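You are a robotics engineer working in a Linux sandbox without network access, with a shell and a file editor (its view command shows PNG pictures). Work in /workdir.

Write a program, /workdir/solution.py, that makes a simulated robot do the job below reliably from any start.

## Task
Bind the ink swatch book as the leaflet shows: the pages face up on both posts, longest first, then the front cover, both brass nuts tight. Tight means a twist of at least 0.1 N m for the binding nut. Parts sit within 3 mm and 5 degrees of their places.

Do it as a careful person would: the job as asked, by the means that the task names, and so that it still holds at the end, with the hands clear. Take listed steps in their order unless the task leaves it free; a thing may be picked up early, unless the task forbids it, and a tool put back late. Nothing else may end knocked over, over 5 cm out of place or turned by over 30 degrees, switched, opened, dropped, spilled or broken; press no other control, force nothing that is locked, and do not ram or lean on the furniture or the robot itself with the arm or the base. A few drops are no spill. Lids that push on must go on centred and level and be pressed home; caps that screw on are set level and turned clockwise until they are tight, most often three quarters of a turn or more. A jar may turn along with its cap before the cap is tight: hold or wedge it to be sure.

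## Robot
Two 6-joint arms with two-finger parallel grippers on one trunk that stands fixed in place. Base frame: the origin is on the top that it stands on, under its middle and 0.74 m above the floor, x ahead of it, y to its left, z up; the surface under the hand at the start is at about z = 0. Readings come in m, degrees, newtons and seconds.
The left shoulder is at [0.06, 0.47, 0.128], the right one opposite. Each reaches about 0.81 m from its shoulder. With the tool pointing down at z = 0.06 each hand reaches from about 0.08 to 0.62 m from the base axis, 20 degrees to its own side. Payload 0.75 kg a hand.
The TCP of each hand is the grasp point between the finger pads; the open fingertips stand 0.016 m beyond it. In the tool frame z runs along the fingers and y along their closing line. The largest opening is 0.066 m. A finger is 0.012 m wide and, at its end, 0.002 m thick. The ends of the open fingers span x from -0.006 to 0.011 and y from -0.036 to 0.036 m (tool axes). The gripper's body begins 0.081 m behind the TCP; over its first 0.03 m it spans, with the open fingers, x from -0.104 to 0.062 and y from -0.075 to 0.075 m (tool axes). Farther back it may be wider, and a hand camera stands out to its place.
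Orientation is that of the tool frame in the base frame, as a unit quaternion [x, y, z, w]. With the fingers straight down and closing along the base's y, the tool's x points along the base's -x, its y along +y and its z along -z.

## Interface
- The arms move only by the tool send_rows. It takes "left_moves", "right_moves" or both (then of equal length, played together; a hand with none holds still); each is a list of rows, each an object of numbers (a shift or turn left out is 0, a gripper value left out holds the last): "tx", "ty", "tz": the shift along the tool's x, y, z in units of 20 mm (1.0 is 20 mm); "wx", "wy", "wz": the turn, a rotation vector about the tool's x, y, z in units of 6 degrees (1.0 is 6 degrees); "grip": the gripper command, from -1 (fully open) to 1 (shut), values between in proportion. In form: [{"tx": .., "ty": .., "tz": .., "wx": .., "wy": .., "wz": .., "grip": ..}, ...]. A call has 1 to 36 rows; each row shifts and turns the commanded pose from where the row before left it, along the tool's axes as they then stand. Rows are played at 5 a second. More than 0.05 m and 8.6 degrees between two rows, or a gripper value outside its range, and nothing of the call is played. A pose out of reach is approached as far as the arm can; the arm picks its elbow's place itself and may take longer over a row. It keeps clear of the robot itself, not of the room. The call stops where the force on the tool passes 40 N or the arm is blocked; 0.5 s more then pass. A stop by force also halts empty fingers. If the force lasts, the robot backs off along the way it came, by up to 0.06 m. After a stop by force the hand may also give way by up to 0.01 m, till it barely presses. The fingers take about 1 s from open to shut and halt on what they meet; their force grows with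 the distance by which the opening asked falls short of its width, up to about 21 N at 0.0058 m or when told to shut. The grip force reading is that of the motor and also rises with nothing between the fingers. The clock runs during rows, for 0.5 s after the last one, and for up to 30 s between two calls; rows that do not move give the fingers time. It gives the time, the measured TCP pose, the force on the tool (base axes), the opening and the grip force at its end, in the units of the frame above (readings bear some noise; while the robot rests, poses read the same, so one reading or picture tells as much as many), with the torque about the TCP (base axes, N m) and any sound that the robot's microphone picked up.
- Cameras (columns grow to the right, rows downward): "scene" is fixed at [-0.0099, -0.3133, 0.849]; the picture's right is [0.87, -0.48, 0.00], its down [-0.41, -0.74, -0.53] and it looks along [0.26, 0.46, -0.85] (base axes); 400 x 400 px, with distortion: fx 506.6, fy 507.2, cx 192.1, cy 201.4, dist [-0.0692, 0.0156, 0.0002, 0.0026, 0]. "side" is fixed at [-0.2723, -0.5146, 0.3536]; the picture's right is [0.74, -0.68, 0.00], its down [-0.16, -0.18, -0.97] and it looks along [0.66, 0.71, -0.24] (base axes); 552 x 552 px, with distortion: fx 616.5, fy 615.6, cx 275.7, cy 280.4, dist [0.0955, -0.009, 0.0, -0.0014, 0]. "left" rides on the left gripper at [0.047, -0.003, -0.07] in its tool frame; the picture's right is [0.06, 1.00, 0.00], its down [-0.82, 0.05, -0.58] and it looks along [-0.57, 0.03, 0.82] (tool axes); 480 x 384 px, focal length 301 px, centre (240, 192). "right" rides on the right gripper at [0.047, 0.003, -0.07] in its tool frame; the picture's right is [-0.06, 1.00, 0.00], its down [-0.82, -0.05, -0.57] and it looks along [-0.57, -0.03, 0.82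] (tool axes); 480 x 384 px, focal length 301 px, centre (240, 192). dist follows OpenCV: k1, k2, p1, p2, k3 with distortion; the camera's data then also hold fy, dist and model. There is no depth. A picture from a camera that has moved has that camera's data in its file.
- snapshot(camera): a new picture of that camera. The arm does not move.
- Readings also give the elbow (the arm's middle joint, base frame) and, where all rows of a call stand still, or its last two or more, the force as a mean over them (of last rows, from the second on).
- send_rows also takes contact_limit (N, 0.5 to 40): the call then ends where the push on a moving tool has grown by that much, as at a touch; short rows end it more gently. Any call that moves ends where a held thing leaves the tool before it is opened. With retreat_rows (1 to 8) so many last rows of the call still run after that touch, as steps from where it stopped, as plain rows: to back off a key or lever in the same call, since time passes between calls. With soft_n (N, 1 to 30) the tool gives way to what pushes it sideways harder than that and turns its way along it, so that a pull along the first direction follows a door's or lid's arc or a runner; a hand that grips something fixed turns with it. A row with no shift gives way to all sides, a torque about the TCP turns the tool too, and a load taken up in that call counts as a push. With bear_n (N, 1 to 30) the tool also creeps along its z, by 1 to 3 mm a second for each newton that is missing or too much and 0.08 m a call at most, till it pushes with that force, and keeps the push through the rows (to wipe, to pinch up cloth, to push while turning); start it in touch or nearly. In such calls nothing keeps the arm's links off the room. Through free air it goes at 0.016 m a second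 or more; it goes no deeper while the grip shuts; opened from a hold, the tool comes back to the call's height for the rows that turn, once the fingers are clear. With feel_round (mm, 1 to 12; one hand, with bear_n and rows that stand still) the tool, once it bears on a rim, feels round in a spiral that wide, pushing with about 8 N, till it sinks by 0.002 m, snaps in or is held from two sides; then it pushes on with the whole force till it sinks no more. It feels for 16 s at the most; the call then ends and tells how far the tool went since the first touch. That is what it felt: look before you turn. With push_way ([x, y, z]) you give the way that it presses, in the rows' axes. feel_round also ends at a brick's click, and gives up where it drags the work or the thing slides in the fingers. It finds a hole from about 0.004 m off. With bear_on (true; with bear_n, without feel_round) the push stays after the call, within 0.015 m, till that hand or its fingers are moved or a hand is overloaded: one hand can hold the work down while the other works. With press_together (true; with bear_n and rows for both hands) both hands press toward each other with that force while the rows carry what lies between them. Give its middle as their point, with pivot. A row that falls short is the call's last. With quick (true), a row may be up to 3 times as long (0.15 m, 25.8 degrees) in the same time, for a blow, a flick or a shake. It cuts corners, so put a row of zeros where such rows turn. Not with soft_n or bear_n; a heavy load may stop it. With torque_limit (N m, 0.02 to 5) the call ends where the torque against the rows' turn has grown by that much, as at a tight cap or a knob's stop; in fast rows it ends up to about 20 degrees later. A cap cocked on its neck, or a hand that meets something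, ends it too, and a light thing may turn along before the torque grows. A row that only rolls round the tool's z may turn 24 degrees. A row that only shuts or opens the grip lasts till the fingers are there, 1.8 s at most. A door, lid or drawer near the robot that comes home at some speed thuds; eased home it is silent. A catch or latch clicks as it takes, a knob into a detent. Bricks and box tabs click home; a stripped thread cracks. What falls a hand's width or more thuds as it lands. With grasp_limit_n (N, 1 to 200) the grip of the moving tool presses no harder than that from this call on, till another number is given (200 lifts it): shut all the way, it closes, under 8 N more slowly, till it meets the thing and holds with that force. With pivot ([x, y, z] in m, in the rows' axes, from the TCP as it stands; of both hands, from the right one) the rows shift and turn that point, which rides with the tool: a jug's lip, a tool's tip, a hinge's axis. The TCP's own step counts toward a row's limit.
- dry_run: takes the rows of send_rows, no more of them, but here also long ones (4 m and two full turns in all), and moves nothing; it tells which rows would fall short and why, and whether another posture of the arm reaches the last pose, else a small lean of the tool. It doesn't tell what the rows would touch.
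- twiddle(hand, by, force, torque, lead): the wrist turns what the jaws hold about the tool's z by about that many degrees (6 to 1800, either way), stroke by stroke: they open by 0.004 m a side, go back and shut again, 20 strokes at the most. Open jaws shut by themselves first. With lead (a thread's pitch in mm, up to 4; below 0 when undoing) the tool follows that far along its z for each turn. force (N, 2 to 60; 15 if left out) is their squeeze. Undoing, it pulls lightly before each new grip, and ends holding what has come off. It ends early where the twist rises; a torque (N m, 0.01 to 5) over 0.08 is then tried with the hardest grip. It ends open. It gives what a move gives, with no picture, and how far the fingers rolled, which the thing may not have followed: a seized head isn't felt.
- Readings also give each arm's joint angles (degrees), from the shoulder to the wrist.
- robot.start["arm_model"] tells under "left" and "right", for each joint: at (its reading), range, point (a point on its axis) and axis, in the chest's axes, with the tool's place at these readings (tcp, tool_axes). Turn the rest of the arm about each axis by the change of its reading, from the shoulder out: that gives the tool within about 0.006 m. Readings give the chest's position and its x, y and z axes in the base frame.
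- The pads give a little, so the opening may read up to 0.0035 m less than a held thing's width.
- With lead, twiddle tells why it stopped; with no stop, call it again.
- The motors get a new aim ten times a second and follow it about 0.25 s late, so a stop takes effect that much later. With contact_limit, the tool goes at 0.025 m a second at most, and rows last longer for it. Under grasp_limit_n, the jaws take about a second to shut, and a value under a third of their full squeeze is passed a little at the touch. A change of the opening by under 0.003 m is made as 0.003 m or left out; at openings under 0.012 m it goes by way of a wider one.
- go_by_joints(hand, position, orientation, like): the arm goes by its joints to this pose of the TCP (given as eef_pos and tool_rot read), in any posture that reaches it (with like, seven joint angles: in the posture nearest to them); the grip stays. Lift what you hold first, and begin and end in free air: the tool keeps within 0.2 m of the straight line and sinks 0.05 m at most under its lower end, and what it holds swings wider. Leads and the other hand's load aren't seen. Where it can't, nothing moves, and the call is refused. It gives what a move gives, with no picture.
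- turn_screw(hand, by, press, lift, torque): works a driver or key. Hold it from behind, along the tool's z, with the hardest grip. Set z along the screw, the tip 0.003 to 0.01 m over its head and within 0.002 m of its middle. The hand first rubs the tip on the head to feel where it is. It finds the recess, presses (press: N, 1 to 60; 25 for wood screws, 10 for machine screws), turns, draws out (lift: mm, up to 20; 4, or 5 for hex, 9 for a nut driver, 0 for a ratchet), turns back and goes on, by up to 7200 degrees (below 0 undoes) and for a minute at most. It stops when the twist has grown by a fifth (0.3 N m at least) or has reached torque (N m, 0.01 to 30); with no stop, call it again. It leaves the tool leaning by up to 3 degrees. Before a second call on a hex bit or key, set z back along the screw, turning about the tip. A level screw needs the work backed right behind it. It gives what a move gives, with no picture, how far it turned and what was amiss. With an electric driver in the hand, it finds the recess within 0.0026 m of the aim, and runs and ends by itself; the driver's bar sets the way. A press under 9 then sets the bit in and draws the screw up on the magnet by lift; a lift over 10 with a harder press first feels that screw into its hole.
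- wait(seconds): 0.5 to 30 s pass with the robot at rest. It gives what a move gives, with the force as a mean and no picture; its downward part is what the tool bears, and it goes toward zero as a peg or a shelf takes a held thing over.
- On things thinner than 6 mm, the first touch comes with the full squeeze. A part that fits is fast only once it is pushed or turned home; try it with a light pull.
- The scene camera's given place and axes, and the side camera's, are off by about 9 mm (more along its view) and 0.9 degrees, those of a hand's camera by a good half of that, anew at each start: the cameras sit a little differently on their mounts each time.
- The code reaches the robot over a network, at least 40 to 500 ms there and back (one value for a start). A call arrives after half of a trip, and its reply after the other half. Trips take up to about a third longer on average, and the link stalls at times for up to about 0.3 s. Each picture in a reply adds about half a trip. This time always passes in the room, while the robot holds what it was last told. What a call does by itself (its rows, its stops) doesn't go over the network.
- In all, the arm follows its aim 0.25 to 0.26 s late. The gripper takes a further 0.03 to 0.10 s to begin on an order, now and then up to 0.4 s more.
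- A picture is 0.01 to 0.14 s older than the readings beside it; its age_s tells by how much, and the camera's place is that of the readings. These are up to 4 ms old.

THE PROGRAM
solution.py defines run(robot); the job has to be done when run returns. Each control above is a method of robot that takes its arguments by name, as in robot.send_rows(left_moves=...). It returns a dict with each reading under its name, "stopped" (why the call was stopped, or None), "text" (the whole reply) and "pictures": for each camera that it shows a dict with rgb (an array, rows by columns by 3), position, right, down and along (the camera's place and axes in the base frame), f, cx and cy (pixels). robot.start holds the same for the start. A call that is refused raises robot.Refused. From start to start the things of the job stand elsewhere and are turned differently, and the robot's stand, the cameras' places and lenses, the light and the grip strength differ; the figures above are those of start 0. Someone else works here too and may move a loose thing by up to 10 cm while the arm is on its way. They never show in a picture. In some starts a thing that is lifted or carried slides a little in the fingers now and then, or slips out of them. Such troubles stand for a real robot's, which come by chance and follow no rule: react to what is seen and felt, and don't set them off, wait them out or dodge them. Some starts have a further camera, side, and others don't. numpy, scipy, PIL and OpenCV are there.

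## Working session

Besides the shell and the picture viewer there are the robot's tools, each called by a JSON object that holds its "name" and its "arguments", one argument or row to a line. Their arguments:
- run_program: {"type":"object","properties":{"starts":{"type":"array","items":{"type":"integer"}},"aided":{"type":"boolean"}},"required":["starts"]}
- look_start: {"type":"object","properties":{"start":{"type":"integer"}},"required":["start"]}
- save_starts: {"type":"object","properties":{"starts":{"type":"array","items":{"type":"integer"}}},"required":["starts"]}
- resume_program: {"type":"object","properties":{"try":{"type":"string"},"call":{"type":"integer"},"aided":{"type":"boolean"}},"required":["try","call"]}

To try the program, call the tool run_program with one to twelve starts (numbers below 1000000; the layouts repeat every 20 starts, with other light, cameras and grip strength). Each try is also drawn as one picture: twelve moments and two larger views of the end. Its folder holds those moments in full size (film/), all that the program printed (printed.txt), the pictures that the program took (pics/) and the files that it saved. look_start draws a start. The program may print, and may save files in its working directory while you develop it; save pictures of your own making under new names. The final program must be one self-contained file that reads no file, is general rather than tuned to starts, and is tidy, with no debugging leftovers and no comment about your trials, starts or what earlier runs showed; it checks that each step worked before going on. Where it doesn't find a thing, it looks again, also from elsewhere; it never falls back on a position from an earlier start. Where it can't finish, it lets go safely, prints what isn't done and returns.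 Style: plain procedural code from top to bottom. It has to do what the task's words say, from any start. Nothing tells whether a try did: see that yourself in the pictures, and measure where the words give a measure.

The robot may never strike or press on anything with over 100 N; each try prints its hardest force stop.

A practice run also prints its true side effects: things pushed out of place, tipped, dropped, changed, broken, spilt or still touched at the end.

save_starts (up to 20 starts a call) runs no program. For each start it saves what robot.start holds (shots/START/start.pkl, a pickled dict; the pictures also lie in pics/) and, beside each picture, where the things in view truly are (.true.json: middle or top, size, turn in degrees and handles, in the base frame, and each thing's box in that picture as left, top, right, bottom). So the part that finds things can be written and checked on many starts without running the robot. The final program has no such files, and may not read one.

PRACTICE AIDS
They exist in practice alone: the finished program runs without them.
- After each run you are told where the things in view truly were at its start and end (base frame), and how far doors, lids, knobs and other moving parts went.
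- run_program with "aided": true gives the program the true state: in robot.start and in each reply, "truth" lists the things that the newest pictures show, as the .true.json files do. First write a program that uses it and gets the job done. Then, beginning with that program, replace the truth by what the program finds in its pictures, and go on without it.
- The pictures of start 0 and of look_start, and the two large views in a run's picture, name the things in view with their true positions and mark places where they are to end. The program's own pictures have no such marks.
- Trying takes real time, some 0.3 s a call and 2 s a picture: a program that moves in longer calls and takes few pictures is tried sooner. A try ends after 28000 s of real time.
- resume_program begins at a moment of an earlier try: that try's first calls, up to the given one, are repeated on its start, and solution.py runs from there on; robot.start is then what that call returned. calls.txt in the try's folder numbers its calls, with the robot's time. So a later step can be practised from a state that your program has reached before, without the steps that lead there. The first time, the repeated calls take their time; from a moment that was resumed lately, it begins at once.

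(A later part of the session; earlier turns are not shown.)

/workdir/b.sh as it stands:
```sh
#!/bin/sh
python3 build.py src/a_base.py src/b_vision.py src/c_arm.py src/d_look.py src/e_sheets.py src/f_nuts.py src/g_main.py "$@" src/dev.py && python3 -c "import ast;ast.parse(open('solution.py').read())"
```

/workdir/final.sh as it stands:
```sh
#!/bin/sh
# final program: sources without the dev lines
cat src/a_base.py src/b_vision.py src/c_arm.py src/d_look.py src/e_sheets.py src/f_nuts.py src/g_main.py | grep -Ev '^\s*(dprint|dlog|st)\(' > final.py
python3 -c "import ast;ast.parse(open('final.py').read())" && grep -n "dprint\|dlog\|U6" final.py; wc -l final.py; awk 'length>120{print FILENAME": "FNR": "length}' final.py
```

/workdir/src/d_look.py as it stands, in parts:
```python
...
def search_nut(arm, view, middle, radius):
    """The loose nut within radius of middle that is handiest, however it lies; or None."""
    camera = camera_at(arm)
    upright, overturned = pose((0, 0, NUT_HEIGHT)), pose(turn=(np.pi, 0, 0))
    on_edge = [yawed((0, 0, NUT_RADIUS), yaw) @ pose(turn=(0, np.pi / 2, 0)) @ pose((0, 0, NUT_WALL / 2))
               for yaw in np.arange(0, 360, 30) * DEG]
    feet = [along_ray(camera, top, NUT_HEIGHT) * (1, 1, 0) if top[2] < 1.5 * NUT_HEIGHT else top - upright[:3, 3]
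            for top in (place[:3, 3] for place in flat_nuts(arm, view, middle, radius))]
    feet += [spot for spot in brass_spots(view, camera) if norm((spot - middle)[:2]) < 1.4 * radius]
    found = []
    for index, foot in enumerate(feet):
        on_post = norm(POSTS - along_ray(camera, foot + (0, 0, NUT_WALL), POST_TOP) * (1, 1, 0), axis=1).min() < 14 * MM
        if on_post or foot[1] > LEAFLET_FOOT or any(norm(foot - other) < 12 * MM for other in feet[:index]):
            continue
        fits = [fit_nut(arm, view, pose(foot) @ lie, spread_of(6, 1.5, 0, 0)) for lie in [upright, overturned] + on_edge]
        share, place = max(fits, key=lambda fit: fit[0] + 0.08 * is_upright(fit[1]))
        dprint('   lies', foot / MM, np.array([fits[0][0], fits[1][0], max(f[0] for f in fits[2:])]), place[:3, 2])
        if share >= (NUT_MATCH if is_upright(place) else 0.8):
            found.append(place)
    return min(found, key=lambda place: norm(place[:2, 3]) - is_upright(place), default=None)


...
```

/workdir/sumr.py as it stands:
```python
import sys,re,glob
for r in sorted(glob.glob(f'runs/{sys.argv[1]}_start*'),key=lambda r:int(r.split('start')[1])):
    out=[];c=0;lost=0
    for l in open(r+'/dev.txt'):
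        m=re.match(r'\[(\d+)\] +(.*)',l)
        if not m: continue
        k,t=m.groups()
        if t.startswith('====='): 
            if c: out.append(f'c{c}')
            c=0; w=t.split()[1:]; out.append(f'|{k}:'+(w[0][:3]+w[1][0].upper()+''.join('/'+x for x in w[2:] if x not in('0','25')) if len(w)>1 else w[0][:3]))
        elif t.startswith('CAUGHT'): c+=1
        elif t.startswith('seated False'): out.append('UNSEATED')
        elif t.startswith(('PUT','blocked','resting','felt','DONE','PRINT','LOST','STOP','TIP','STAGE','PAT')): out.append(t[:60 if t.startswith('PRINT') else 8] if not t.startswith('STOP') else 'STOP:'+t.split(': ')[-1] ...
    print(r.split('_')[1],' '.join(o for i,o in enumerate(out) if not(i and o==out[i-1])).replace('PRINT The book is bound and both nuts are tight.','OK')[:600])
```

```bash
cd /workdir && cat src/e_sheets.py src/f_nuts.py src/g_main.py src/dev.py
```

```text
# ---------------------------------------------------------------- taking hold of parts

SHEET_FORCE = 14
NUT_OPENING = 40 * MM
FINGERTIPS = np.array([(x, y, 16) for x in (8.4, -1.55) for y in (-26, 26)]) * MM


def seat_of(name):
    """The height of a sheet's top face in the bound book."""
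    return (list(SHEETS).index(name) + 2) * SHEET_THICKNESS


def grip_on_sheet(name, place, heading, lean, shift):
    """The tool's pose in a sheet's frame, across its long edges.

    The tips reach below it where there is room, but not so far that they would
    land on the stack before the sheet is past the posts' shoulders.
    """
    on_rails = abs(middle_of(name, place)[2] - RAIL_TOP - SHEET_THICKNESS) < 2.5 * MM and tilt_of(place) < 3 * DEG
    overhang = min(4.5 * MM if on_rails else MM, POST_SHOULDER + 0.7 * MM - seat_of(name))
    tool = tool_down((0, 0, 0), heading, lean)
    tips = apply(tool, FINGERTIPS)
    along = (SHEETS[name] / 2 - 6 * np.cos(heading) + shift) * MM
    return pose((along - tips[:, 0].mean(), 0, -SHEET_THICKNESS - overhang - tips[:, 2].min())) @ tool


def around_wheel(middle, heading, lean):
    """The tool's pose with the fingers' ends around the middle of a nut's wheel, clear of the board."""
    beyond = min(5 * MM, middle[2] - 1.5 * MM)
    return tool_down(middle, heading, lean) @ pose((0, 0, beyond - 16 * MM))


def grips_on(arm, name, place, shift):
    """Ways to hold a part, the best first.

    shift: how far from the usual grip to begin, in mm along a sheet or degrees around a nut.
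    """
    if name == "nut":
        heading, ways = facing(arm), [(0, 25), (-20, 25), (24, 25)]
        if is_upright(place):
            ways = [(-20, 0), (0, 25), (12, 25), (24, 25)]
        elif tilt_of(place) > 45 * DEG:
            heading = np.arctan2(-place[1, 2], -place[0, 2])
            ways = [(turn, lean) for lean in (25, 12, 0) for turn in (0, -15, 15)]
        middle = apply(place, (0, 0, -NUT_WALL / 2))
        return [inv(place) @ around_wheel(middle, heading + arm["side"] * (turn + around) * DEG, lean * DEG)
                for around in (-shift, shift, 0, -90, 90) for turn, lean in ways]
    ways = [(0, 25), (0, 10), (180, 10), (180, 0), (180, 25)]
    if tilt_of(place) > 8 * DEG or middle_of(name, place)[2] < 7 * MM:
        ways.insert(4, ways.pop(0))
    return [grip_on_sheet(name, place, facing(arm) + turn * DEG, lean * DEG, along)
            for along in (shift, -20, 20, -35, 35) for turn, lean in ways]


def choose_grip(arms, name, place, goal, shift):
    """An arm and a grip that reach the part both where it is and at its goal; or None, None."""
    if name == "nut" and not is_upright(place):
        goal = place
    for grips in zip(*(grips_on(arm, name, place, shift) for arm in arms)):
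        choices = []
        for arm, grip in zip(arms, grips):
            postures = [posture_for(arm, raised(at @ grip, height))
                        for at in (place, goal) for height in (0, 55 * MM)]
            if all(joints is not None for joints in postures):
                bend = min(joints[2] for joints in postures) + (0 if arm["parked"] else 10 * DEG)
                choices.append((bend, arm, grip))
        if choices:
            return max(choices, key=lambda choice: choice[0])[1:]
    return None, None


def look_closely(arm, name, place, grip):
    """Hover over a part. Returns its pose as seen from there, or None if it is gone."""
    middle = middle_of(name, place)
    if name == "nut":
        travel(arm, raised(place @ grip, 45 * MM))
        return search_nut(arm, take_view(arm), middle, 20 * MM)
    level = yawed(middle, yaw_of(place)) @ pose(-middle_of(name, np.eye(4)))
    travel(arm, raised(level @ grip, 45 * MM))
    return search_near(arm, take_view(arm), name, place)


def hover_over(arms, name, place, goal, shift=0):
    """Bring an arm over a part. Returns the arm, the part's pose (None if it is gone) and a grip."""
    for _ in range(3):
        arm, grip = choose_grip(arms, name, place, goal, shift)
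        if arm is None:
            break
        dprint('=====', name, arm['hand'], shift, round(tilt_of(place @ grip) / DEG))
        call_up(arms, arm)
        place = look_closely(arm, name, place, grip)
        if place is not None:
            grip = choose_grip([arm], name, place, goal, shift)[1]
        if grip is not None:
            return arm, place, grip
    raise Unfinished(f"{title(name)} is out of reach")


def approach(arm, name, place, grip):
    """Lower the open fingers around a part, looking on the way. Returns its pose if they got there."""
    if norm(difference(tool_at(arm), place @ grip)[3:]) > 8 * DEG:
        travel(arm, raised(place @ grip, 45 * MM))
    for height in (18, 8, 3, 0):
        short = step_down(arm, place @ grip, height * MM)
        if is_pressing(arm) and short + height * MM > 7 * MM:
            dprint('  blocked', height, short / MM)
            return None
        if height in (18, 3):
            place = sight(arm, take_view(arm), name, place, spread_of(3, 3, 2, 2))
            if place is None:
                return None
    for _ in range(3):
        miss = tool_at(arm)[:3, 3] - (place @ grip)[:3, 3]
        dprint('  grasp miss', miss / MM)
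        if is_pressing(arm):
            dprint('  resting')
            step_down(arm, place @ grip, miss[2])
            break
        if abs(miss[2]) < 0.8 * MM and norm(miss[:2]) < 2 * MM:
            break
        step_down(arm, place @ grip, 0.3 * miss[2])
    return place


def is_holding(arm):
    """Whether there is something between the shut fingers."""
    return arm["gap"] > 8 * MM


def track(arm, name, held):
    """Look at the held part and the board. Returns the part's pose in the tool's frame, or None."""
    if not is_holding(arm):
        return None
    view = take_view(arm)
    guess = tool_at(arm) @ held
    place = sight(arm, view, name, guess, spread_of(3, 3, 3, 3))
    if place is None and name == "nut":
        place = next(iter(flat_nuts(arm, view, guess[:3, 3], 12 * MM)), None)
    elif place is None:
        place = search_near(arm, view, name, guess)
    if place is None:
        return None
    held = inv(tool_at(arm)) @ place
    low, high = MODELS[name].min(axis=0) - 2 * MM, MODELS[name].max(axis=0) + 2 * MM
    depth = NUT_HEIGHT if name == "nut" else SHEET_THICKNESS
    corners = [(x, y, z) for x in (low[0], high[0]) for y in (low[1], high[1]) for z in (0, -depth)]
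    take_bearings(arm, hide(view, apply(inv(camera_seat(arm)) @ held, corners)))
    return held


def put_back(arm):
    """Bring a part that was lifted and is still in the fingers back to where it was taken."""
    taken_at = arm["taken_at"]
    if taken_at is not None and is_holding(arm) and norm(difference(taken_at, tool_at(arm))[:3]) > 6 * MM:
        dprint('  PUT BACK')
        travel(arm, raised(taken_at, 4 * MM))


# ---------------------------------------------------------------- the sheets

def hole_offsets(place):
    """Where a sheet's holes are, counted from the feet of the posts."""
    return apply(place, POSTS) - POSTS


def is_on_posts(place):
    offsets = hole_offsets(place)
    return norm(offsets[:, :2], axis=1).max() < 2.7 * MM and offsets[:, 2].max() < POST_TOP + MM


def is_seated(name, place):
    return (is_on_posts(place) and abs(hole_offsets(place)[:, 2] - seat_of(name)).max() < 2.5 * MM
            and tilt_of(place) < 3 * DEG)


def shifted_aim(aim, miss):
    """After a catch at this miss, aim a little to the other side."""
    return np.r_[np.clip(0.7 * aim[:2] - 0.4 * miss[:2], -0.8 * MM, 0.8 * MM), 0]


def thread_sheet(arm, name, held):
    """Lower the held sheet over both posts to just above its seat. Returns whether it got there.

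    It may catch on the posts' tips or shoulders: it is then lifted and lowered anew.
    """
    clear = POST_TOP + SHEET_THICKNESS + 2 * MM
    if not is_on_posts(tool_at(arm) @ held):
        rise(arm)
        held = track(arm, name, held)
        if held is None:
            return False
        travel(arm, pose((0, 0, clear + 13 * MM)) @ inv(held))
    aim = np.zeros(3)
    for _ in range(60):
        tracked = track(arm, name, held)
        if tracked is not None:
            held = tracked
        elif not is_holding(arm) or not is_on_posts(tool_at(arm) @ held):
            return False
        place = tool_at(arm) @ held
        offsets = hole_offsets(place)
        height, miss = offsets[:, 2].max(), norm(offsets[:, :2] - aim[:2], axis=1).max()
        overhang = -apply(inv(held), FINGERTIPS)[:, 2].min() - SHEET_THICKNESS
        release = seat_of(name) + max(overhang, 0)
        dprint('  holes', offsets.ravel() / MM, 'rel', round(release / MM, 1), arm['reply'][arm['hand'] + '_ft_force'])
        on_shoulder = height > POST_SHOULDER + SHEET_THICKNESS - MM > release + MM
        if is_on_posts(place) and height < release + 2 * MM and not on_shoulder:
            return True
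        if is_pressing(arm) and height < clear + MM:
            aim = shifted_aim(aim, offsets.mean(axis=0))
            dprint('   CAUGHT', aim / MM)
            height += 4 * MM
        elif not is_on_posts(place) and height < clear + 3 * MM and miss > 1.3 * MM:
            height = max(clear + 4 * MM, height + 3 * MM)
        else:
            height = max(height - 4.5 * MM, release - 0.5 * MM)
        step_down(arm, pose(aim) @ inv(held), height)
    return False


def bind_sheet(arms, name, seen):
    """Put one sheet on the posts and see that it lies there."""
    goal = pose((0, 0, seat_of(name)))
    if name not in seen:
        look_around(arms, name, seen, [other for other in SHEETS if seat_of(other) > seat_of(name)])
    for shift in (0, 0, 0, -20, 20, 0, -30, 30):
        arm, place, grip = hover_over(arms, name, seen[name], goal, shift)
        if place is not None and is_seated(name, place):
            return
        if place is not None:
            place = approach(arm, name, place, grip)
        if place is not None:
            shut_grip(arm, SHEET_FORCE)
            dprint('  gap', arm['gap'])
            threaded = thread_sheet(arm, name, inv(arm["taken_at"]) @ place)
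            if not threaded and tool_at(arm)[2, 3] > POST_TOP:
                put_back(arm)
            open_grip(arm, OPEN)
            place = None
            if threaded:
                seen[name] = goal
                place = sight_sheet(arm, take_view(arm), name, goal, spread_of(3, 5, 5, 2), (0, 10, 20))
        rise(arm)
        if place is None:
            look_around(arms, name, seen)
            continue
        dprint('  seated', is_seated(name, place), hole_offsets(place).ravel() / MM, seat_of(name), tilt_of(place) / DEG)
        if is_seated(name, place):
            return
        seen[name] = place
    raise Unfinished(f"{title(name)} could not be put on the posts")


# ---------------------------------------------------------------- the nuts

NUT_SEAT = 8 * SHEET_THICKNESS + NUT_HEIGHT
TURNING_HEIGHT = NUT_SEAT + 8 * MM
WRIST_END = 155 * DEG
SNUG, TIGHT, TIGHT_ENOUGH = 0.07, 0.15, 0.11  # N m


def thread_nut(arm, held, grip, post):
    """Slip the held nut over the post's tip, anew each time it catches. Returns whether it went on."""
    on_tip = post + (0, 0, POST_TOP + NUT_HEIGHT)
    level = pose(on_tip - grip[:3, 3]) @ grip
    rise(arm)
    held = track(arm, "nut", held)
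    if held is None:
        return False
    travel(arm, raised(level @ pose(-held[:3, 3]), 15 * MM))
    aim = np.zeros(3)
    for _ in range(40):
        held = track(arm, "nut", held)
        if held is None:
            return False
        offset = (tool_at(arm) @ held)[:3, 3] - on_tip
        height, miss = offset[2], norm(offset[:2] - aim[:2])
        dprint('  nut', 0, offset / MM, held[:3, 3] / MM, arm['reply'][arm['hand'] + '_ft_force'])
        if height < -2.7 * MM and norm(offset[:2]) < 2.2 * MM:
            return True
        if is_pressing(arm) and height < 2 * MM:
            aim = shifted_aim(aim, offset)
            dprint('   CAUGHT', aim / MM)
            height = 3 * MM
        elif height < 4 * MM and miss > 1.5 * MM:
            height = max(5 * MM, height + 3 * MM)
        else:
            height = max(height - 4.5 * MM, -4 * MM)
        step_down(arm, pose(aim) @ level @ pose(-held[:3, 3]), height)
    return False


def nut_on_post(arm, post, height):
    """Look at the post: the middle of the top of the nut on it, or None."""
    view = take_view(arm)
    take_bearings(arm, view)
    guess = pose(post + (0, 0, height))
    place = sight(arm, view, "nut", guess, spread_of(1, 3, 1, 1))
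    for place in [place] if place is not None else flat_nuts(arm, view, guess[:3, 3], 12 * MM):
        if norm(place[:2, 3] - post[:2]) < 3 * MM:
            return place[:3, 3]
    return None


def tip_nut_up(arm):
    """Set the held, fallen nut down on free board with the hand swung far the other way.

    One that stood on its rim then lands upright; one that lay upside down lands on its rim.
    """
    spot = np.array([82 - 102 * arm["side"], 100, 15]) * MM
    target = around_wheel(spot, facing(arm) + np.pi, -45 * DEG)
    travel(arm, raised(target, 15 * MM))
    take_bearings(arm, take_view(arm))
    for height in (6, 1, 0):
        if not is_pressing(arm):
            step_down(arm, target, height * MM)


def place_nut(arms, post):
    """Put a loose nut on the post and see that it sits there."""
    seen = {}
    shifts = [0, 80, 40, 120]
    for _ in range(16):
        look_around(arms, "nut", seen)
        arm, place, grip = hover_over(arms, "nut", seen["nut"], pose(post + (0, 0, NUT_SEAT)), shifts[0])
        if place is not None:
            open_grip(arm, NUT_OPENING)
            place = approach(arm, "nut", place, grip)
            shifts = shifts[1:] + shifts[:1] if place is None else [0, 80, 40, 120]
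        placed = False
        if place is not None:
            shut_grip(arm)
            dprint('  gap', arm['gap'])
            if is_holding(arm) and not is_upright(place):
                dprint('TIP%.0f' % place[2, 2])
                tip_nut_up(arm)
            elif not thread_nut(arm, inv(arm["taken_at"]) @ place, grip, post):
                put_back(arm)
            open_grip(arm, NUT_OPENING)
            placed = is_upright(place) and nut_on_post(arm, post, NUT_SEAT + 5 * MM) is not None
        rise(arm)
        if placed:
            return
        open_grip(arm, OPEN)
    raise Unfinished("a nut could not be put on its post")


def roll(arm, angle, step, **options):
    """Turn the wrist alone, clockwise from above. Returns why it was stopped, if it was."""
    count = int(np.ceil(abs(angle) / step))
    return play(arm, [arm["command"] @ pose(turn=(0, 0, angle * (i + 1) / count)) for i in range(count)], **options)


def go_to_nut(arms, post):
    """Bring an upright hand down around the nut on the post. Returns its arm."""
    for arm in sorted(arms, key=lambda arm: arm["parked"]):
        target = tool_down((*post[:2], TURNING_HEIGHT), facing(arm) - 20 * DEG * arm["side"], 0)
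        if all(posture_for(arm, raised(target, height)) is not None for height in (0, 30 * MM)):
            call_up(arms, arm)
            travel(arm, raised(target, 25 * MM))
            open_grip(arm, NUT_OPENING)
            take_bearings(arm, take_view(arm))
            for height in (14, 6, 2):
                step_down(arm, target, height * MM)
            return arm
    raise Unfinished("a post is out of reach")


def centre_on_nut(arm, post, height):
    """Bring the open fingers around the nut on the post. Returns the height of its top, or None."""
    top = nut_on_post(arm, post, height)
    for _ in range(3):
        here = tool_at(arm)
        target = tool_down((*post[:2], TURNING_HEIGHT), yaw_of(here), 0)
        miss = here[:3, 3] - target[:3, 3]
        dprint('   centre', miss / MM, None if top is None else top / MM)
        if norm(miss[:2]) < 1.7 * MM and abs(miss[2]) < 2 * MM:
            break
        step_down(arm, target, 0.3 * miss[2])
    return None if top is None else top[2]


def stroke(arm, post, height, angle, step, twist):
    """Grip the nut and turn it by this angle, or until it resists with this twist.

    Returns the height of its top (None if there is no nut) and whether it resisted.
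    """
    if arm["joints"][5] - angle < -WRIST_END:
        roll(arm, arm["joints"][5] - WRIST_END, 23 * DEG)
    height = centre_on_nut(arm, post, height) or height
    shut_grip(arm)
    if abs(arm["gap"] - 2 * NUT_RADIUS) > 3.5 * MM:
        open_grip(arm, NUT_OPENING)
        return None, False
    start, wrist = arm["command"], arm["joints"][5]
    stopped = roll(arm, angle, step, torque_limit=twist)
    dprint('  stroke', round(height / MM, 1), "torque" in str(stopped), round(arm['joints'][5] / DEG), arm['gap'], arm['reply'][arm['hand'] + '_ft_force'], arm['reply'][arm['hand'] + '_torque'], (tool_at(arm)[:3, 3] - post) / MM)
    open_grip(arm, NUT_OPENING)
    if stopped:
        play(arm, [start @ pose(turn=(0, 0, wrist - arm["joints"][5]))] * 2)
    return height, "torque" in str(stopped)


def run_down(arm, post):
    """Spin the nut down the thread. Returns whether it came to bear on the cover."""
    height = NUT_SEAT + 5 * MM
    for _ in range(18):
        height, resisted = stroke(arm, post, height, 300 * DEG, 20 * DEG, SNUG)
        if height is None:
            break
        if resisted and height < NUT_SEAT + 2.5 * MM:
            return True
    return False


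def tighten(arm, post):
    """Give the nut short strokes. Returns whether it holds against the full twist."""
    return any(stroke(arm, post, NUT_SEAT, 30 * DEG, 5 * DEG, twist)[1] for twist in [TIGHT] * 6 + [TIGHT_ENOUGH] * 2)


def fasten_nut(arms, post):
    """Put a nut on the post and screw it tight."""
    place_nut(arms, post)
    for _ in range(3):
        arm = go_to_nut(arms, post)
        tight = run_down(arm, post) and tighten(arm, post)
        gone = not tight and nut_on_post(arm, post, NUT_SEAT + 2 * MM) is None
        rise(arm)
        open_grip(arm, OPEN)
        if tight:
            return
        if gone:
            place_nut(arms, post)
    raise Unfinished("a nut did not come tight")


def check_nut(arms, post):
    """Try the nut once more, since the other one may have pressed the stack together."""
    arm = go_to_nut(arms, post)
    tight = tighten(arm, post) or run_down(arm, post) and tighten(arm, post)
    rise(arm)
    if not tight:
        raise Unfinished("a nut did not stay tight")


# ---------------------------------------------------------------- the job

def bind_book(arms, left_to_do):
    """Do the steps in order, striking each off the list once it is seen or felt to be done."""
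    seen = {}
    find_book(arms)
    for name in SHEETS:
        st(arms)
        bind_sheet(arms, name, seen)
        left_to_do.pop(0)
    for post in POSTS:
        st(arms)
        fasten_nut(arms, post)
        left_to_do.pop(0)
    for post in POSTS:
        dprint('===== recheck')
        check_nut(arms, post)
    left_to_do.pop(0)


def clear_hands(robot, arms):
    """Set down what a hand still holds, let go, and move both hands away from the work."""
    for arm in arms:
        try:
            if arm["taken_at"] is not None:
                put_back(arm)
                open_grip(arm, min(arm["gap"] + 16 * MM, OPEN))
            park(arm)
        except (Unfinished, robot.Refused) as trouble:
            print(f"The {arm['hand']} hand could not be cleared: {trouble}.")


def run(robot):
    arms = [make_arm(robot, hand) for hand in ("left", "right")]
    left_to_do = [title(name) for name in SHEETS] + ["the first nut", "the second nut", "the last check of the nuts"]
    try:
        bind_book(arms, left_to_do)
        print("The book is bound and both nuts are tight.")
    except (Unfinished, robot.Refused) as trouble:
        print(f"Stopped: {trouble}. Not done: {', '.join(left_to_do)}.")
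    clear_hands(robot, arms)
import pickle as _pickle, traceback as _tb, builtins as _b
LOG=[]
U6=np.repeat([MM,DEG],3)
_TXT=[]
def dprint(*a):
    _TXT.append('[%d] '%sum(e['kind']=='call' for e in LOG)+' '.join(str(x) for x in a))
class _Proxy:
    def __init__(s,r): s.r=r; s.start=r.start; s.Refused=r.Refused
    def __getattr__(s,n):
        f=getattr(s.r,n)
        def g(**k):
            r=f(**k); LOG.append(dict(kind='call',name=n,args=k,r=r)); return r
        return g
def dlog(kind,**k): LOG.append(dict(kind=kind,**k))
def print(*a):
    dprint('PRINT',*a); _b.print(*a)
_run=run
def run(robot):
    np.set_printoptions(precision=2,suppress=True,linewidth=200)
    LOG.append(dict(kind='start',r=robot.start))
    try: _run(_Proxy(robot))
    except Exception: print(_tb.format_exc())
    finally:
        _pickle.dump(LOG,open('log.pkl','wb')); open('dev.txt','w').write('\n'.join(_TXT)+'\n')
def st(arms): dlog('state', arms=[{k: (v if not isinstance(v, (np.ndarray, list)) else v.copy()) for k, v in a.items() if k not in ('robot', 'reply')} for a in arms])
```

```bash
cd /workdir && sed -i 's/        fits = \[fit_nut(arm, view, pose(foot) @ lie, spread_of(6, 1.5, 0, 0)) for lie in \[upright, overturned\] + on_edge\]/        fits = [fit_nut(arm, view, pose(foot) @ lie, spread_of(6, 1.5, 0, 0))\n                for lie in [upright, overturned] + on_edge]/' src/d_look.py && ./final.sh && ./b.sh && tail -30 solution.py | head -8; ls runs | tail -3
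```

```text
1400 final.py
        bind_book(arms, left_to_do)
        print("The book is bound and both nuts are tight.")
    except (Unfinished, robot.Refused) as trouble:
        print(f"Stopped: {trouble}. Not done: {', '.join(left_to_do)}.")
    clear_hands(robot, arms)
import pickle as _pickle, traceback as _tb, builtins as _b
LOG=[]
U6=np.repeat([MM,DEG],3)
031_start2
031_start3
031_start5
```

{"name": "run_program", "arguments": {
  "starts": [112,113,114,115,116,117,118,119,120,121,122,123]
}}

```text
start 112: the program ran to its end; ended at 753 s after 567 calls; force stops 0; side effects: none; picture: runs/032_start112/film.png
truly, at the start (base frame, m): purple swatch page middle [0.368, -0.135, 0.017], turned -88.0 degrees; blue swatch page middle [0.27, 0.295, 0.017], turned -93.0 degrees; green swatch page middle [0.466, -0.135, 0.017], turned -89.0 degrees; yellow swatch page middle [0.466, 0.295, 0.017], turned -87.0 degrees; pink swatch page middle [0.27, -0.135, 0.017], turned -92.0 degrees; red swatch page middle [0.368, 0.295, 0.017], turned -91.0 degrees; front cover middle [0.468, 0.08, 0.017], turned -90.0 degrees; binding nut middle [0.393, 0.125, 0.012], turned 90.0 degrees; binding nut middle [0.393, 0.035, 0.012], turned 90.0 degrees; back cover middle [0.308, 0.08, 0.023], turned -90.0 degrees; grey project board middle [0.368, 0.08, 0.008], turned -90.0 degrees; swatch book leaflet middle [0.634, 0.061, 0.133], turned -90.0 degrees
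truly, at the end (base frame, m): purple swatch page middle [0.307, 0.085, 0.011], turned -90.0 degrees; blue swatch page middle [0.306, 0.089, 0.014], turned -90.0 degrees; green swatch page middle [0.307, 0.093, 0.017], turned -90.0 degrees; yellow swatch page middle [0.307, 0.097, 0.02], turned -90.0 degrees; pink swatch page middle [0.308, 0.101, 0.023], turned -90.0 degrees; red swatch page middle [0.308, 0.105, 0.026], turned -90.0 degrees; front cover middle [0.307, 0.11, 0.029], turned -90.0 degrees; binding nut middle [0.322, 0.15, 0.037], turned 75.0 degrees; binding nut middle [0.322, 0.07, 0.037], turned 66.0 degrees; back cover middle [0.307, 0.081, 0.023], turned -90.0 degrees; grey project board middle [0.367, 0.081, 0.008], turned -90.0 degrees
The book is bound and both nuts are tight.

start 113: the program ran to its end; ended at 727 s after 545 calls; force stops 0; side effects: none; picture: runs/032_start113/film.png
truly, at the start (base frame, m): purple swatch page middle [0.368, -0.135, 0.017], turned -88.0 degrees; blue swatch page middle [0.27, 0.295, 0.017], turned -93.0 degrees; green swatch page middle [0.466, -0.135, 0.017], turned -89.0 degrees; yellow swatch page middle [0.466, 0.295, 0.017], turned -87.0 degrees; pink swatch page middle [0.27, -0.135, 0.017], turned -92.0 degrees; red swatch page middle [0.368, 0.295, 0.017], turned -91.0 degrees; front cover middle [0.468, 0.08, 0.017], turned -90.0 degrees; binding nut middle [0.393, 0.125, 0.012], turned 90.0 degrees; binding nut middle [0.393, 0.035, 0.012], turned 90.0 degrees; back cover middle [0.308, 0.08, 0.023], turned -90.0 degrees; grey project board middle [0.368, 0.08, 0.008], turned -90.0 degrees; swatch book leaflet middle [0.636, 0.08, 0.133], turned -90.0 degrees
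truly, at the end (base frame, m): purple swatch page middle [0.308, 0.084, 0.011], turned -90.0 degrees; blue swatch page middle [0.309, 0.088, 0.014], turned -90.0 degrees; green swatch page middle [0.308, 0.092, 0.017], turned -90.0 degrees; yellow swatch page middle [0.307, 0.095, 0.02], turned -90.0 degrees; pink swatch page middle [0.307, 0.099, 0.023], turned -90.0 degrees; red swatch page middle [0.308, 0.103, 0.026], turned -90.0 degrees; front cover middle [0.308, 0.108, 0.029], turned -90.0 degrees; binding nut middle [0.323, 0.149, 0.037], turned 71.0 degrees; binding nut middle [0.323, 0.069, 0.037], turned 77.0 degrees; back cover middle [0.308, 0.08, 0.023], turned -90.0 degrees; grey project board middle [0.368, 0.08, 0.008], turned -90.0 degrees
The book is bound and both nuts are tight.

start 114: the program ran to its end; ended at 651 s after 510 calls; force stops 0; side effects: none; picture: runs/032_start114/film.png
truly, at the start (base frame, m): purple swatch page middle [0.318, -0.085, 0.017], turned -88.0 degrees; blue swatch page middle [0.22, 0.345, 0.017], turned -93.0 degrees; green swatch page middle [0.416, -0.085, 0.017], turned -89.0 degrees; yellow swatch page middle [0.416, 0.345, 0.017], turned -87.0 degrees; pink swatch page middle [0.22, -0.085, 0.017], turned -92.0 degrees; red swatch page middle [0.318, 0.345, 0.017], turned -91.0 degrees; front cover middle [0.418, 0.13, 0.017], turned -90.0 degrees; binding nut middle [0.343, 0.175, 0.012], turned 90.0 degrees; binding nut middle [0.343, 0.085, 0.012], turned 90.0 degrees; grey project board middle [0.318, 0.13, 0.008], turned -90.0 degrees; back cover middle [0.258, 0.13, 0.023], turned -90.0 degrees; swatch book leaflet middle [0.586, 0.13, 0.133], turned -90.0 degrees
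truly, at the end (base frame, m): purple swatch page middle [0.258, 0.133, 0.011], turned -90.0 degrees; blue swatch page middle [0.259, 0.138, 0.014], turned -89.0 degrees; green swatch page middle [0.259, 0.141, 0.017], turned -89.0 degrees; yellow swatch page middle [0.258, 0.145, 0.02], turned -90.0 degrees; pink swatch page middle [0.257, 0.149, 0.023], turned -90.0 degrees; red swatch page middle [0.257, 0.153, 0.026], turned -90.0 degrees; front cover middle [0.259, 0.158, 0.029], turned -90.0 degrees; binding nut middle [0.273, 0.198, 0.037], turned 60.0 degrees; binding nut middle [0.273, 0.118, 0.037], turned 63.0 degrees; back cover middle [0.258, 0.129, 0.023], turned -90.0 degrees; grey project board middle [0.318, 0.13, 0.008], turned -90.0 degrees; swatch book leaflet middle [0.586, 0.13, 0.133], turned -90.0 degrees
The book is bound and both nuts are tight.

start 115: the program ran to its end; ended at 717 s after 558 calls; force stops 0; side effects: none; picture: runs/032_start115/film.png
truly, at the start (base frame, m): purple swatch page middle [0.368, -0.135, 0.017], turned -88.0 degrees; blue swatch page middle [0.27, 0.295, 0.017], turned -93.0 degrees; green swatch page middle [0.466, -0.135, 0.017], turned -89.0 degrees; yellow swatch page middle [0.466, 0.295, 0.017], turned -87.0 degrees; pink swatch page middle [0.27, -0.135, 0.017], turned -92.0 degrees; red swatch page middle [0.368, 0.295, 0.017], turned -91.0 degrees; front cover middle [0.468, 0.08, 0.017], turned -90.0 degrees; binding nut middle [0.393, 0.125, 0.012], turned 90.0 degrees; binding nut middle [0.393, 0.035, 0.012], turned 90.0 degrees; back cover middle [0.308, 0.08, 0.023], turned -90.0 degrees; grey project board middle [0.368, 0.08, 0.008], turned -90.0 degrees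; swatch book leaflet middle [0.636, 0.08, 0.133], turned -90.0 degrees
truly, at the end (base frame, m): purple swatch page middle [0.308, 0.084, 0.011], turned -90.0 degrees; blue swatch page middle [0.308, 0.089, 0.014], turned -89.0 degrees; green swatch page middle [0.308, 0.092, 0.017], turned -89.0 degrees; yellow swatch page middle [0.308, 0.096, 0.02], turned -89.0 degrees; pink swatch page middle [0.308, 0.101, 0.023], turned -89.0 degrees; red swatch page middle [0.308, 0.104, 0.026], turned -90.0 degrees; front cover middle [0.308, 0.11, 0.029], turned -90.0 degrees; binding nut middle [0.323, 0.149, 0.037], turned 74.0 degrees; binding nut middle [0.323, 0.069, 0.037], turned 72.0 degrees; back cover middle [0.308, 0.08, 0.023], turned -90.0 degrees; grey project board middle [0.368, 0.08, 0.008], turned -90.0 degrees
The book is bound and both nuts are tight.

start 116: the program ran to its end; ended at 806 s after 521 calls; force stops 0; side effects: none; picture: runs/032_start116/film.png
truly, at the start (base frame, m): purple swatch page middle [0.318, -0.085, 0.017], turned -88.0 degrees; blue swatch page middle [0.22, 0.345, 0.017], turned -93.0 degrees; green swatch page middle [0.416, -0.085, 0.017], turned -89.0 degrees; yellow swatch page middle [0.416, 0.345, 0.017], turned -87.0 degrees; pink swatch page middle [0.22, -0.085, 0.017], turned -92.0 degrees; red swatch page middle [0.318, 0.345, 0.017], turned -91.0 degrees; front cover middle [0.418, 0.13, 0.017], turned -90.0 degrees; binding nut middle [0.343, 0.175, 0.012], turned 90.0 degrees; binding nut middle [0.343, 0.085, 0.012], turned 90.0 degrees; grey project board middle [0.318, 0.13, 0.008], turned -90.0 degrees; back cover middle [0.258, 0.13, 0.023], turned -90.0 degrees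; swatch book leaflet middle [0.586, 0.13, 0.133], turned -90.0 degrees
truly, at the end (base frame, m): purple swatch page middle [0.258, 0.135, 0.011], turned -90.0 degrees; blue swatch page middle [0.258, 0.138, 0.014], turned -89.0 degrees; green swatch page middle [0.258, 0.142, 0.017], turned -90.0 degrees; yellow swatch page middle [0.258, 0.146, 0.02], turned -90.0 degrees; pink swatch page middle [0.258, 0.15, 0.023], turned -90.0 degrees; red swatch page middle [0.258, 0.154, 0.026], turned -90.0 degrees; front cover middle [0.258, 0.159, 0.029], turned -90.0 degrees; binding nut middle [0.273, 0.199, 0.037], turned 62.0 degrees; binding nut middle [0.273, 0.119, 0.037], turned 61.0 degrees; back cover middle [0.258, 0.13, 0.023], turned -90.0 degrees; grey project board middle [0.318, 0.13, 0.008], turned -90.0 degrees; swatch book leaflet middle [0.586, 0.13, 0.133], turned -90.0 degrees
The book is bound and both nuts are tight.

start 117: the program ran to its end; ended at 698 s after 547 calls; force stops 0; side effects: none; picture: runs/032_start117/film.png
truly, at the start (base frame, m): purple swatch page middle [0.318, -0.085, 0.017], turned -88.0 degrees; blue swatch page middle [0.22, 0.345, 0.017], turned -93.0 degrees; green swatch page middle [0.416, -0.085, 0.017], turned -89.0 degrees; yellow swatch page middle [0.416, 0.345, 0.017], turned -87.0 degrees; pink swatch page middle [0.22, -0.085, 0.017], turned -92.0 degrees; red swatch page middle [0.318, 0.345, 0.017], turned -91.0 degrees; front cover middle [0.418, 0.13, 0.017], turned -90.0 degrees; binding nut middle [0.343, 0.175, 0.012], turned 90.0 degrees; binding nut middle [0.343, 0.085, 0.012], turned 90.0 degrees; grey project board middle [0.318, 0.13, 0.008], turned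 -90.0 degrees; back cover middle [0.258, 0.13, 0.023], turned -90.0 degrees; swatch book leaflet middle [0.586, 0.13, 0.133], turned -90.0 degrees
truly, at the end (base frame, m): purple swatch page middle [0.258, 0.133, 0.011], turned -90.0 degrees; blue swatch page middle [0.258, 0.137, 0.014], turned -90.0 degrees; green swatch page middle [0.258, 0.141, 0.017], turned -90.0 degrees; yellow swatch page middle [0.258, 0.146, 0.02], turned -89.0 degrees; pink swatch page middle [0.258, 0.149, 0.023], turned -90.0 degrees; red swatch page middle [0.259, 0.153, 0.026], turned -90.0 degrees; front cover middle [0.258, 0.158, 0.029], turned -90.0 degrees; binding nut middle [0.273, 0.198, 0.037], turned 76.0 degrees; binding nut middle [0.273, 0.118, 0.037], turned 76.0 degrees; back cover middle [0.258, 0.129, 0.023], turned -90.0 degrees; grey project board middle [0.318, 0.129, 0.008], turned -90.0 degrees; swatch book leaflet middle [0.586, 0.13, 0.133], turned -90.0 degrees
The book is bound and both nuts are tight.

start 118: the program ran to its end; ended at 843 s after 547 calls; force stops 0; side effects: none; picture: runs/032_start118/film.png
truly, at the start (base frame, m): purple swatch page middle [0.318, -0.085, 0.017], turned -88.0 degrees; blue swatch page middle [0.22, 0.345, 0.017], turned -93.0 degrees; green swatch page middle [0.416, -0.085, 0.017], turned -89.0 degrees; yellow swatch page middle [0.416, 0.345, 0.017], turned -87.0 degrees; pink swatch page middle [0.22, -0.085, 0.017], turned -92.0 degrees; red swatch page middle [0.318, 0.345, 0.017], turned -91.0 degrees; front cover middle [0.418, 0.13, 0.017], turned -90.0 degrees; binding nut middle [0.343, 0.175, 0.012], turned 90.0 degrees; binding nut middle [0.343, 0.085, 0.012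], turned 90.0 degrees; grey project board middle [0.318, 0.13, 0.008], turned -90.0 degrees; back cover middle [0.258, 0.13, 0.023], turned -90.0 degrees; swatch book leaflet middle [0.586, 0.13, 0.133], turned -90.0 degrees
truly, at the end (base frame, m): purple swatch page middle [0.257, 0.136, 0.011], turned -90.0 degrees; blue swatch page middle [0.257, 0.14, 0.014], turned -90.0 degrees; green swatch page middle [0.257, 0.143, 0.017], turned -90.0 degrees; yellow swatch page middle [0.257, 0.148, 0.02], turned -90.0 degrees; pink swatch page middle [0.258, 0.151, 0.023], turned -90.0 degrees; red swatch page middle [0.258, 0.155, 0.026], turned -90.0 degrees; front cover middle [0.258, 0.161, 0.029], turned -90.0 degrees; binding nut middle [0.272, 0.201, 0.037], turned 74.0 degrees; binding nut middle [0.272, 0.121, 0.037], turned 64.0 degrees; back cover middle [0.257, 0.132, 0.023], turned -90.0 degrees; grey project board middle [0.318, 0.131, 0.008], turned -90.0 degrees; swatch book leaflet middle [0.586, 0.13, 0.133], turned -90.0 degrees
The book is bound and both nuts are tight.

start 119: the program ran to its end; ended at 681 s after 532 calls; force stops 0; side effects: none; picture: runs/032_start119/film.png
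truly, at the start (base frame, m): purple swatch page middle [0.318, -0.085, 0.017], turned -88.0 degrees; blue swatch page middle [0.22, 0.345, 0.017], turned -93.0 degrees; green swatch page middle [0.416, -0.085, 0.017], turned -89.0 degrees; yellow swatch page middle [0.416, 0.345, 0.017], turned -87.0 degrees; pink swatch page middle [0.22, -0.085, 0.017], turned -92.0 degrees; red swatch page middle [0.318, 0.345, 0.017], turned -91.0 degrees; front cover middle [0.418, 0.13, 0.017], turned -90.0 degrees; binding nut middle [0.343, 0.175, 0.012], turned 90.0 degrees; binding nut middle [0.343, 0.085, 0.012], turned 90.0 degrees; back cover middle [0.258, 0.13, 0.023], turned -90.0 degrees; grey project board middle [0.318, 0.13, 0.008], turned -90.0 degrees; swatch book leaflet middle [0.586, 0.13, 0.133], turned -90.0 degrees
truly, at the end (base frame, m): purple swatch page middle [0.258, 0.134, 0.011], turned -90.0 degrees; blue swatch page middle [0.258, 0.138, 0.014], turned -90.0 degrees; green swatch page middle [0.258, 0.142, 0.017], turned -90.0 degrees; yellow swatch page middle [0.258, 0.146, 0.02], turned -89.0 degrees; pink swatch page middle [0.258, 0.15, 0.023], turned -89.0 degrees; red swatch page middle [0.258, 0.154, 0.026], turned -89.0 degrees; front cover middle [0.258, 0.159, 0.029], turned -89.0 degrees; binding nut middle [0.273, 0.199, 0.037], turned 73.0 degrees; binding nut middle [0.273, 0.119, 0.037], turned 67.0 degrees; back cover middle [0.258, 0.13, 0.023], turned -90.0 degrees; grey project board middle [0.318, 0.13, 0.008], turned -90.0 degrees; swatch book leaflet middle [0.586, 0.13, 0.133], turned -90.0 degrees
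The book is bound and both nuts are tight.

start 120: the program ran to its end; ended at 797 s after 581 calls; force stops 0; side effects: none; picture: runs/032_start120/film.png
truly, at the start (base frame, m): purple swatch page middle [0.318, -0.085, 0.017], turned -88.0 degrees; blue swatch page middle [0.22, 0.345, 0.017], turned -93.0 degrees; green swatch page middle [0.416, -0.085, 0.017], turned -89.0 degrees; yellow swatch page middle [0.416, 0.345, 0.017], turned -87.0 degrees; pink swatch page middle [0.22, -0.085, 0.017], turned -92.0 degrees; red swatch page middle [0.318, 0.345, 0.017], turned -91.0 degrees; front cover middle [0.418, 0.13, 0.017], turned -90.0 degrees; binding nut middle [0.343, 0.175, 0.012], turned 90.0 degrees; binding nut middle [0.343, 0.085, 0.012], turned 90.0 degrees; grey project board middle [0.318, 0.13, 0.008], turned -90.0 degrees; back cover middle [0.258, 0.13, 0.023], turned -90.0 degrees; swatch book leaflet middle [0.584, 0.146, 0.133], turned -90.0 degrees
truly, at the end (base frame, m): purple swatch page middle [0.259, 0.132, 0.011], turned -90.0 degrees; blue swatch page middle [0.259, 0.136, 0.014], turned -89.0 degrees; green swatch page middle [0.259, 0.141, 0.017], turned -90.0 degrees; yellow swatch page middle [0.259, 0.144, 0.02], turned -90.0 degrees; pink swatch page middle [0.259, 0.147, 0.023], turned -89.0 degrees; red swatch page middle [0.259, 0.151, 0.026], turned -89.0 degrees; front cover middle [0.259, 0.157, 0.029], turned -89.0 degrees; binding nut middle [0.274, 0.197, 0.037], turned 66.0 degrees; binding nut middle [0.274, 0.117, 0.037], turned 68.0 degrees; grey project board middle [0.319, 0.128, 0.008], turned -90.0 degrees; back cover middle [0.259, 0.128, 0.023], turned -90.0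 degrees; swatch book leaflet middle [0.584, 0.146, 0.133], turned -90.0 degrees
The book is bound and both nuts are tight.

start 121: the program ran to its end; ended at 666 s after 534 calls; force stops 0; side effects: none; picture: runs/032_start121/film.png
truly, at the start (base frame, m): purple swatch page middle [0.318, -0.085, 0.017], turned -88.0 degrees; blue swatch page middle [0.22, 0.345, 0.017], turned -93.0 degrees; green swatch page middle [0.416, -0.085, 0.017], turned -89.0 degrees; yellow swatch page middle [0.416, 0.345, 0.017], turned -87.0 degrees; pink swatch page middle [0.22, -0.085, 0.017], turned -92.0 degrees; red swatch page middle [0.318, 0.345, 0.017], turned -91.0 degrees; front cover middle [0.418, 0.13, 0.017], turned -90.0 degrees; binding nut middle [0.343, 0.175, 0.012], turned 90.0 degrees; binding nut middle [0.342, 0.077, 0.012], turned -166.0 degrees; grey project board middle [0.318, 0.13, 0.008], turned -90.0 degrees; back cover middle [0.258, 0.13, 0.023], turned -90.0 degrees; swatch book leaflet middle [0.582, 0.151, 0.133], turned -90.0 degrees
truly, at the end (base frame, m): purple swatch page middle [0.258, 0.134, 0.011], turned -90.0 degrees; blue swatch page middle [0.259, 0.138, 0.014], turned -90.0 degrees; green swatch page middle [0.258, 0.142, 0.017], turned -90.0 degrees; yellow swatch page middle [0.259, 0.146, 0.02], turned -90.0 degrees; pink swatch page middle [0.259, 0.15, 0.023], turned -90.0 degrees; red swatch page middle [0.259, 0.154, 0.026], turned -90.0 degrees; front cover middle [0.259, 0.159, 0.029], turned -90.0 degrees; binding nut middle [0.273, 0.199, 0.037], turned 72.0 degrees; binding nut middle [0.273, 0.119, 0.037], turned 176.0 degrees; back cover middle [0.258, 0.13, 0.023], turned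 -90.0 degrees; grey project board middle [0.318, 0.13, 0.008], turned -90.0 degrees; swatch book leaflet middle [0.582, 0.151, 0.133], turned -90.0 degrees
The book is bound and both nuts are tight.

start 122: the program ran to its end; ended at 884 s after 670 calls; force stops 0; side effects: none; picture: runs/032_start122/film.png
truly, at the start (base frame, m): purple swatch page middle [0.318, -0.135, 0.017], turned -88.0 degrees; blue swatch page middle [0.22, 0.295, 0.017], turned -93.0 degrees; green swatch page middle [0.416, -0.135, 0.017], turned -89.0 degrees; yellow swatch page middle [0.416, 0.295, 0.017], turned -87.0 degrees; pink swatch page middle [0.22, -0.135, 0.017], turned -92.0 degrees; red swatch page middle [0.318, 0.295, 0.017], turned -91.0 degrees; front cover middle [0.418, 0.08, 0.017], turned -90.0 degrees; binding nut middle [0.343, 0.125, 0.012], turned 90.0 degrees; binding nut middle [0.343, 0.035, 0.012], turned 90.0 degrees; grey project board middle [0.318, 0.08, 0.008], turned -90.0 degrees; back cover middle [0.258, 0.08, 0.023], turned -90.0 degrees; swatch book leaflet middle [0.586, 0.08, 0.133], turned -90.0 degrees
truly, at the end (base frame, m): purple swatch page middle [0.259, 0.083, 0.011], turned -90.0 degrees; blue swatch page middle [0.258, 0.086, 0.014], turned -90.0 degrees; green swatch page middle [0.259, 0.091, 0.017], turned -90.0 degrees; yellow swatch page middle [0.259, 0.095, 0.02], turned -90.0 degrees; pink swatch page middle [0.259, 0.098, 0.023], turned -90.0 degrees; red swatch page middle [0.259, 0.103, 0.026], turned -90.0 degrees; front cover middle [0.259, 0.108, 0.029], turned -90.0 degrees; binding nut middle [0.274, 0.148, 0.037], turned 74.0 degrees; binding nut middle [0.274, 0.068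, 0.037], turned 74.0 degrees; grey project board middle [0.319, 0.079, 0.008], turned -90.0 degrees; back cover middle [0.259, 0.079, 0.023], turned -90.0 degrees
The book is bound and both nuts are tight.

start 123: the program ran to its end; ended at 614 s after 547 calls; force stops 0; side effects: none; picture: runs/032_start123/film.png
truly, at the start (base frame, m): purple swatch page middle [0.368, -0.035, 0.017], turned -88.0 degrees; blue swatch page middle [0.27, 0.395, 0.017], turned -93.0 degrees; green swatch page middle [0.466, -0.035, 0.017], turned -89.0 degrees; yellow swatch page middle [0.466, 0.395, 0.017], turned -87.0 degrees; pink swatch page middle [0.27, -0.035, 0.017], turned -92.0 degrees; red swatch page middle [0.368, 0.395, 0.017], turned -91.0 degrees; front cover middle [0.468, 0.18, 0.017], turned -90.0 degrees; binding nut middle [0.393, 0.225, 0.012], turned 90.0 degrees; binding nut middle [0.392, 0.145, 0.012], turned 75.0 degrees; back cover middle [0.308, 0.18, 0.023], turned -90.0 degrees; grey project board middle [0.368, 0.18, 0.008], turned -90.0 degrees; swatch book leaflet middle [0.636, 0.18, 0.133], turned -90.0 degrees
truly, at the end (base frame, m): purple swatch page middle [0.307, 0.184, 0.011], turned -90.0 degrees; blue swatch page middle [0.307, 0.188, 0.014], turned -90.0 degrees; green swatch page middle [0.307, 0.193, 0.017], turned -90.0 degrees; yellow swatch page middle [0.307, 0.197, 0.02], turned -90.0 degrees; pink swatch page middle [0.308, 0.201, 0.023], turned -90.0 degrees; red swatch page middle [0.308, 0.205, 0.026], turned -90.0 degrees; front cover middle [0.308, 0.21, 0.029], turned -90.0 degrees; binding nut middle [0.322, 0.25, 0.037], turned 72.0 degrees; binding nut middle [0.323,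 0.17, 0.037], turned 67.0 degrees; back cover middle [0.307, 0.18, 0.023], turned -90.0 degrees; grey project board middle [0.367, 0.18, 0.008], turned -90.0 degrees
The book is bound and both nuts are tight.
```

```bash
cd /workdir && cp solution.py good_032.py && cp -r src src_032 && python3 sumr.py 032
```

```text
start112 |21:purR |85:bluL c4 |147:greR/26 c1 |202:yelL/24 |237:pinR/26 |270:redL c1 |315:covR/34 |324:covL/26 |357:nutL |448:nutL |540:rec |553:rec OK
start113 |21:purR c2 |111:bluL c1 |157:greR/26 |192:yelL/24 |225:pinL/24 |260:redL |291:covL/17 |297:covL/45 |303:covL |335:nutL |426:nutL |517:rec |530:rec OK
start114 |23:purL |63:bluL/10 |110:greR/26 |160:yelL/24 |196:pinL/24 |232:redL |262:covL |294:nutL c1 |393:nutL |482:rec |496:rec OK
start115 |50:purR/24 c1 |96:bluL |152:greR c1 |197:yelL |232:pinR/26 |238:pinR/24 c1 |277:redL c1 |322:covL/26 c1 |358:nutL |443:nutL |530:rec |543:rec OK
start116 |23:purL/24 c1 |75:bluL/9 c1 |120:greR/26 |170:yelL/24 |202:pinL/24 |235:redL/24 |271:covL/24 |305:nutL |401:nutL c1 |492:rec |506:rec OK
start117 |22:purL/24 |90:bluL/9 c3 |147:greR/26 |197:yelL/23 c2 |241:pinL/23 |275:redL/24 |306:covL/22 |340:nutL |427:nutL |520:rec |533:rec OK
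start118 |23:purR/31 c1 |89:bluL/9 |126:greR/26 c1 |180:yelL/23 c2 |227:pinL/23 |266:redL/23 c1 |303:covL/21 c1 |341:nutL |425:nutL c1 |518:rec |532:rec OK
start119 |23:purL |77:bluL |84:bluL/11 |123:greR/26 STOP:STOP_out_of_reach |172:yelL/23 |208:pinL/24 |243:redL/24 c1 |279:covL/23 c1 |317:nutL |405:nutL c1 |505:rec |518:rec OK
start120 |22:purL/24 c5 |90:bluL/11 |135:greR/26 |194:yelL/24 c1 |236:pinL/24 c2 |281:redL/24 c1 |337:covL/23 c2 |379:nutL |468:nutL |554:rec |567:rec OK
start121 |22:purL c1 |73:bluL/10 |112:greR/26 |167:yelL/24 |206:pinL/24 |248:redL/24 |284:covL/23 |316:nutL c1 |411:nutL c1 |505:rec |520:rec OK
start122 |22:purR/26 PUT BACK |55:purR/24 PUT BACK |77:purR/24 PUT BACK |95:purR/-20/24 |103:purR/20/24 |155:bluL/10 c2 |207:greR/26 |258:yelL/24 c2 |307:pinL/24 c1 |346:redL/24 c1 |386:covL/23 c1 |446:nutL |540:nutL c2 |642:rec |656:rec OK
start123 |22:purL/24 c1 |72:bluL c1 |120:greL/24 c1 |165:yelL c1 |204:pinL/24 |244:redL c1 |287:covL |323:nutL |414:nutL c3 |518:rec |531:rec OK
```

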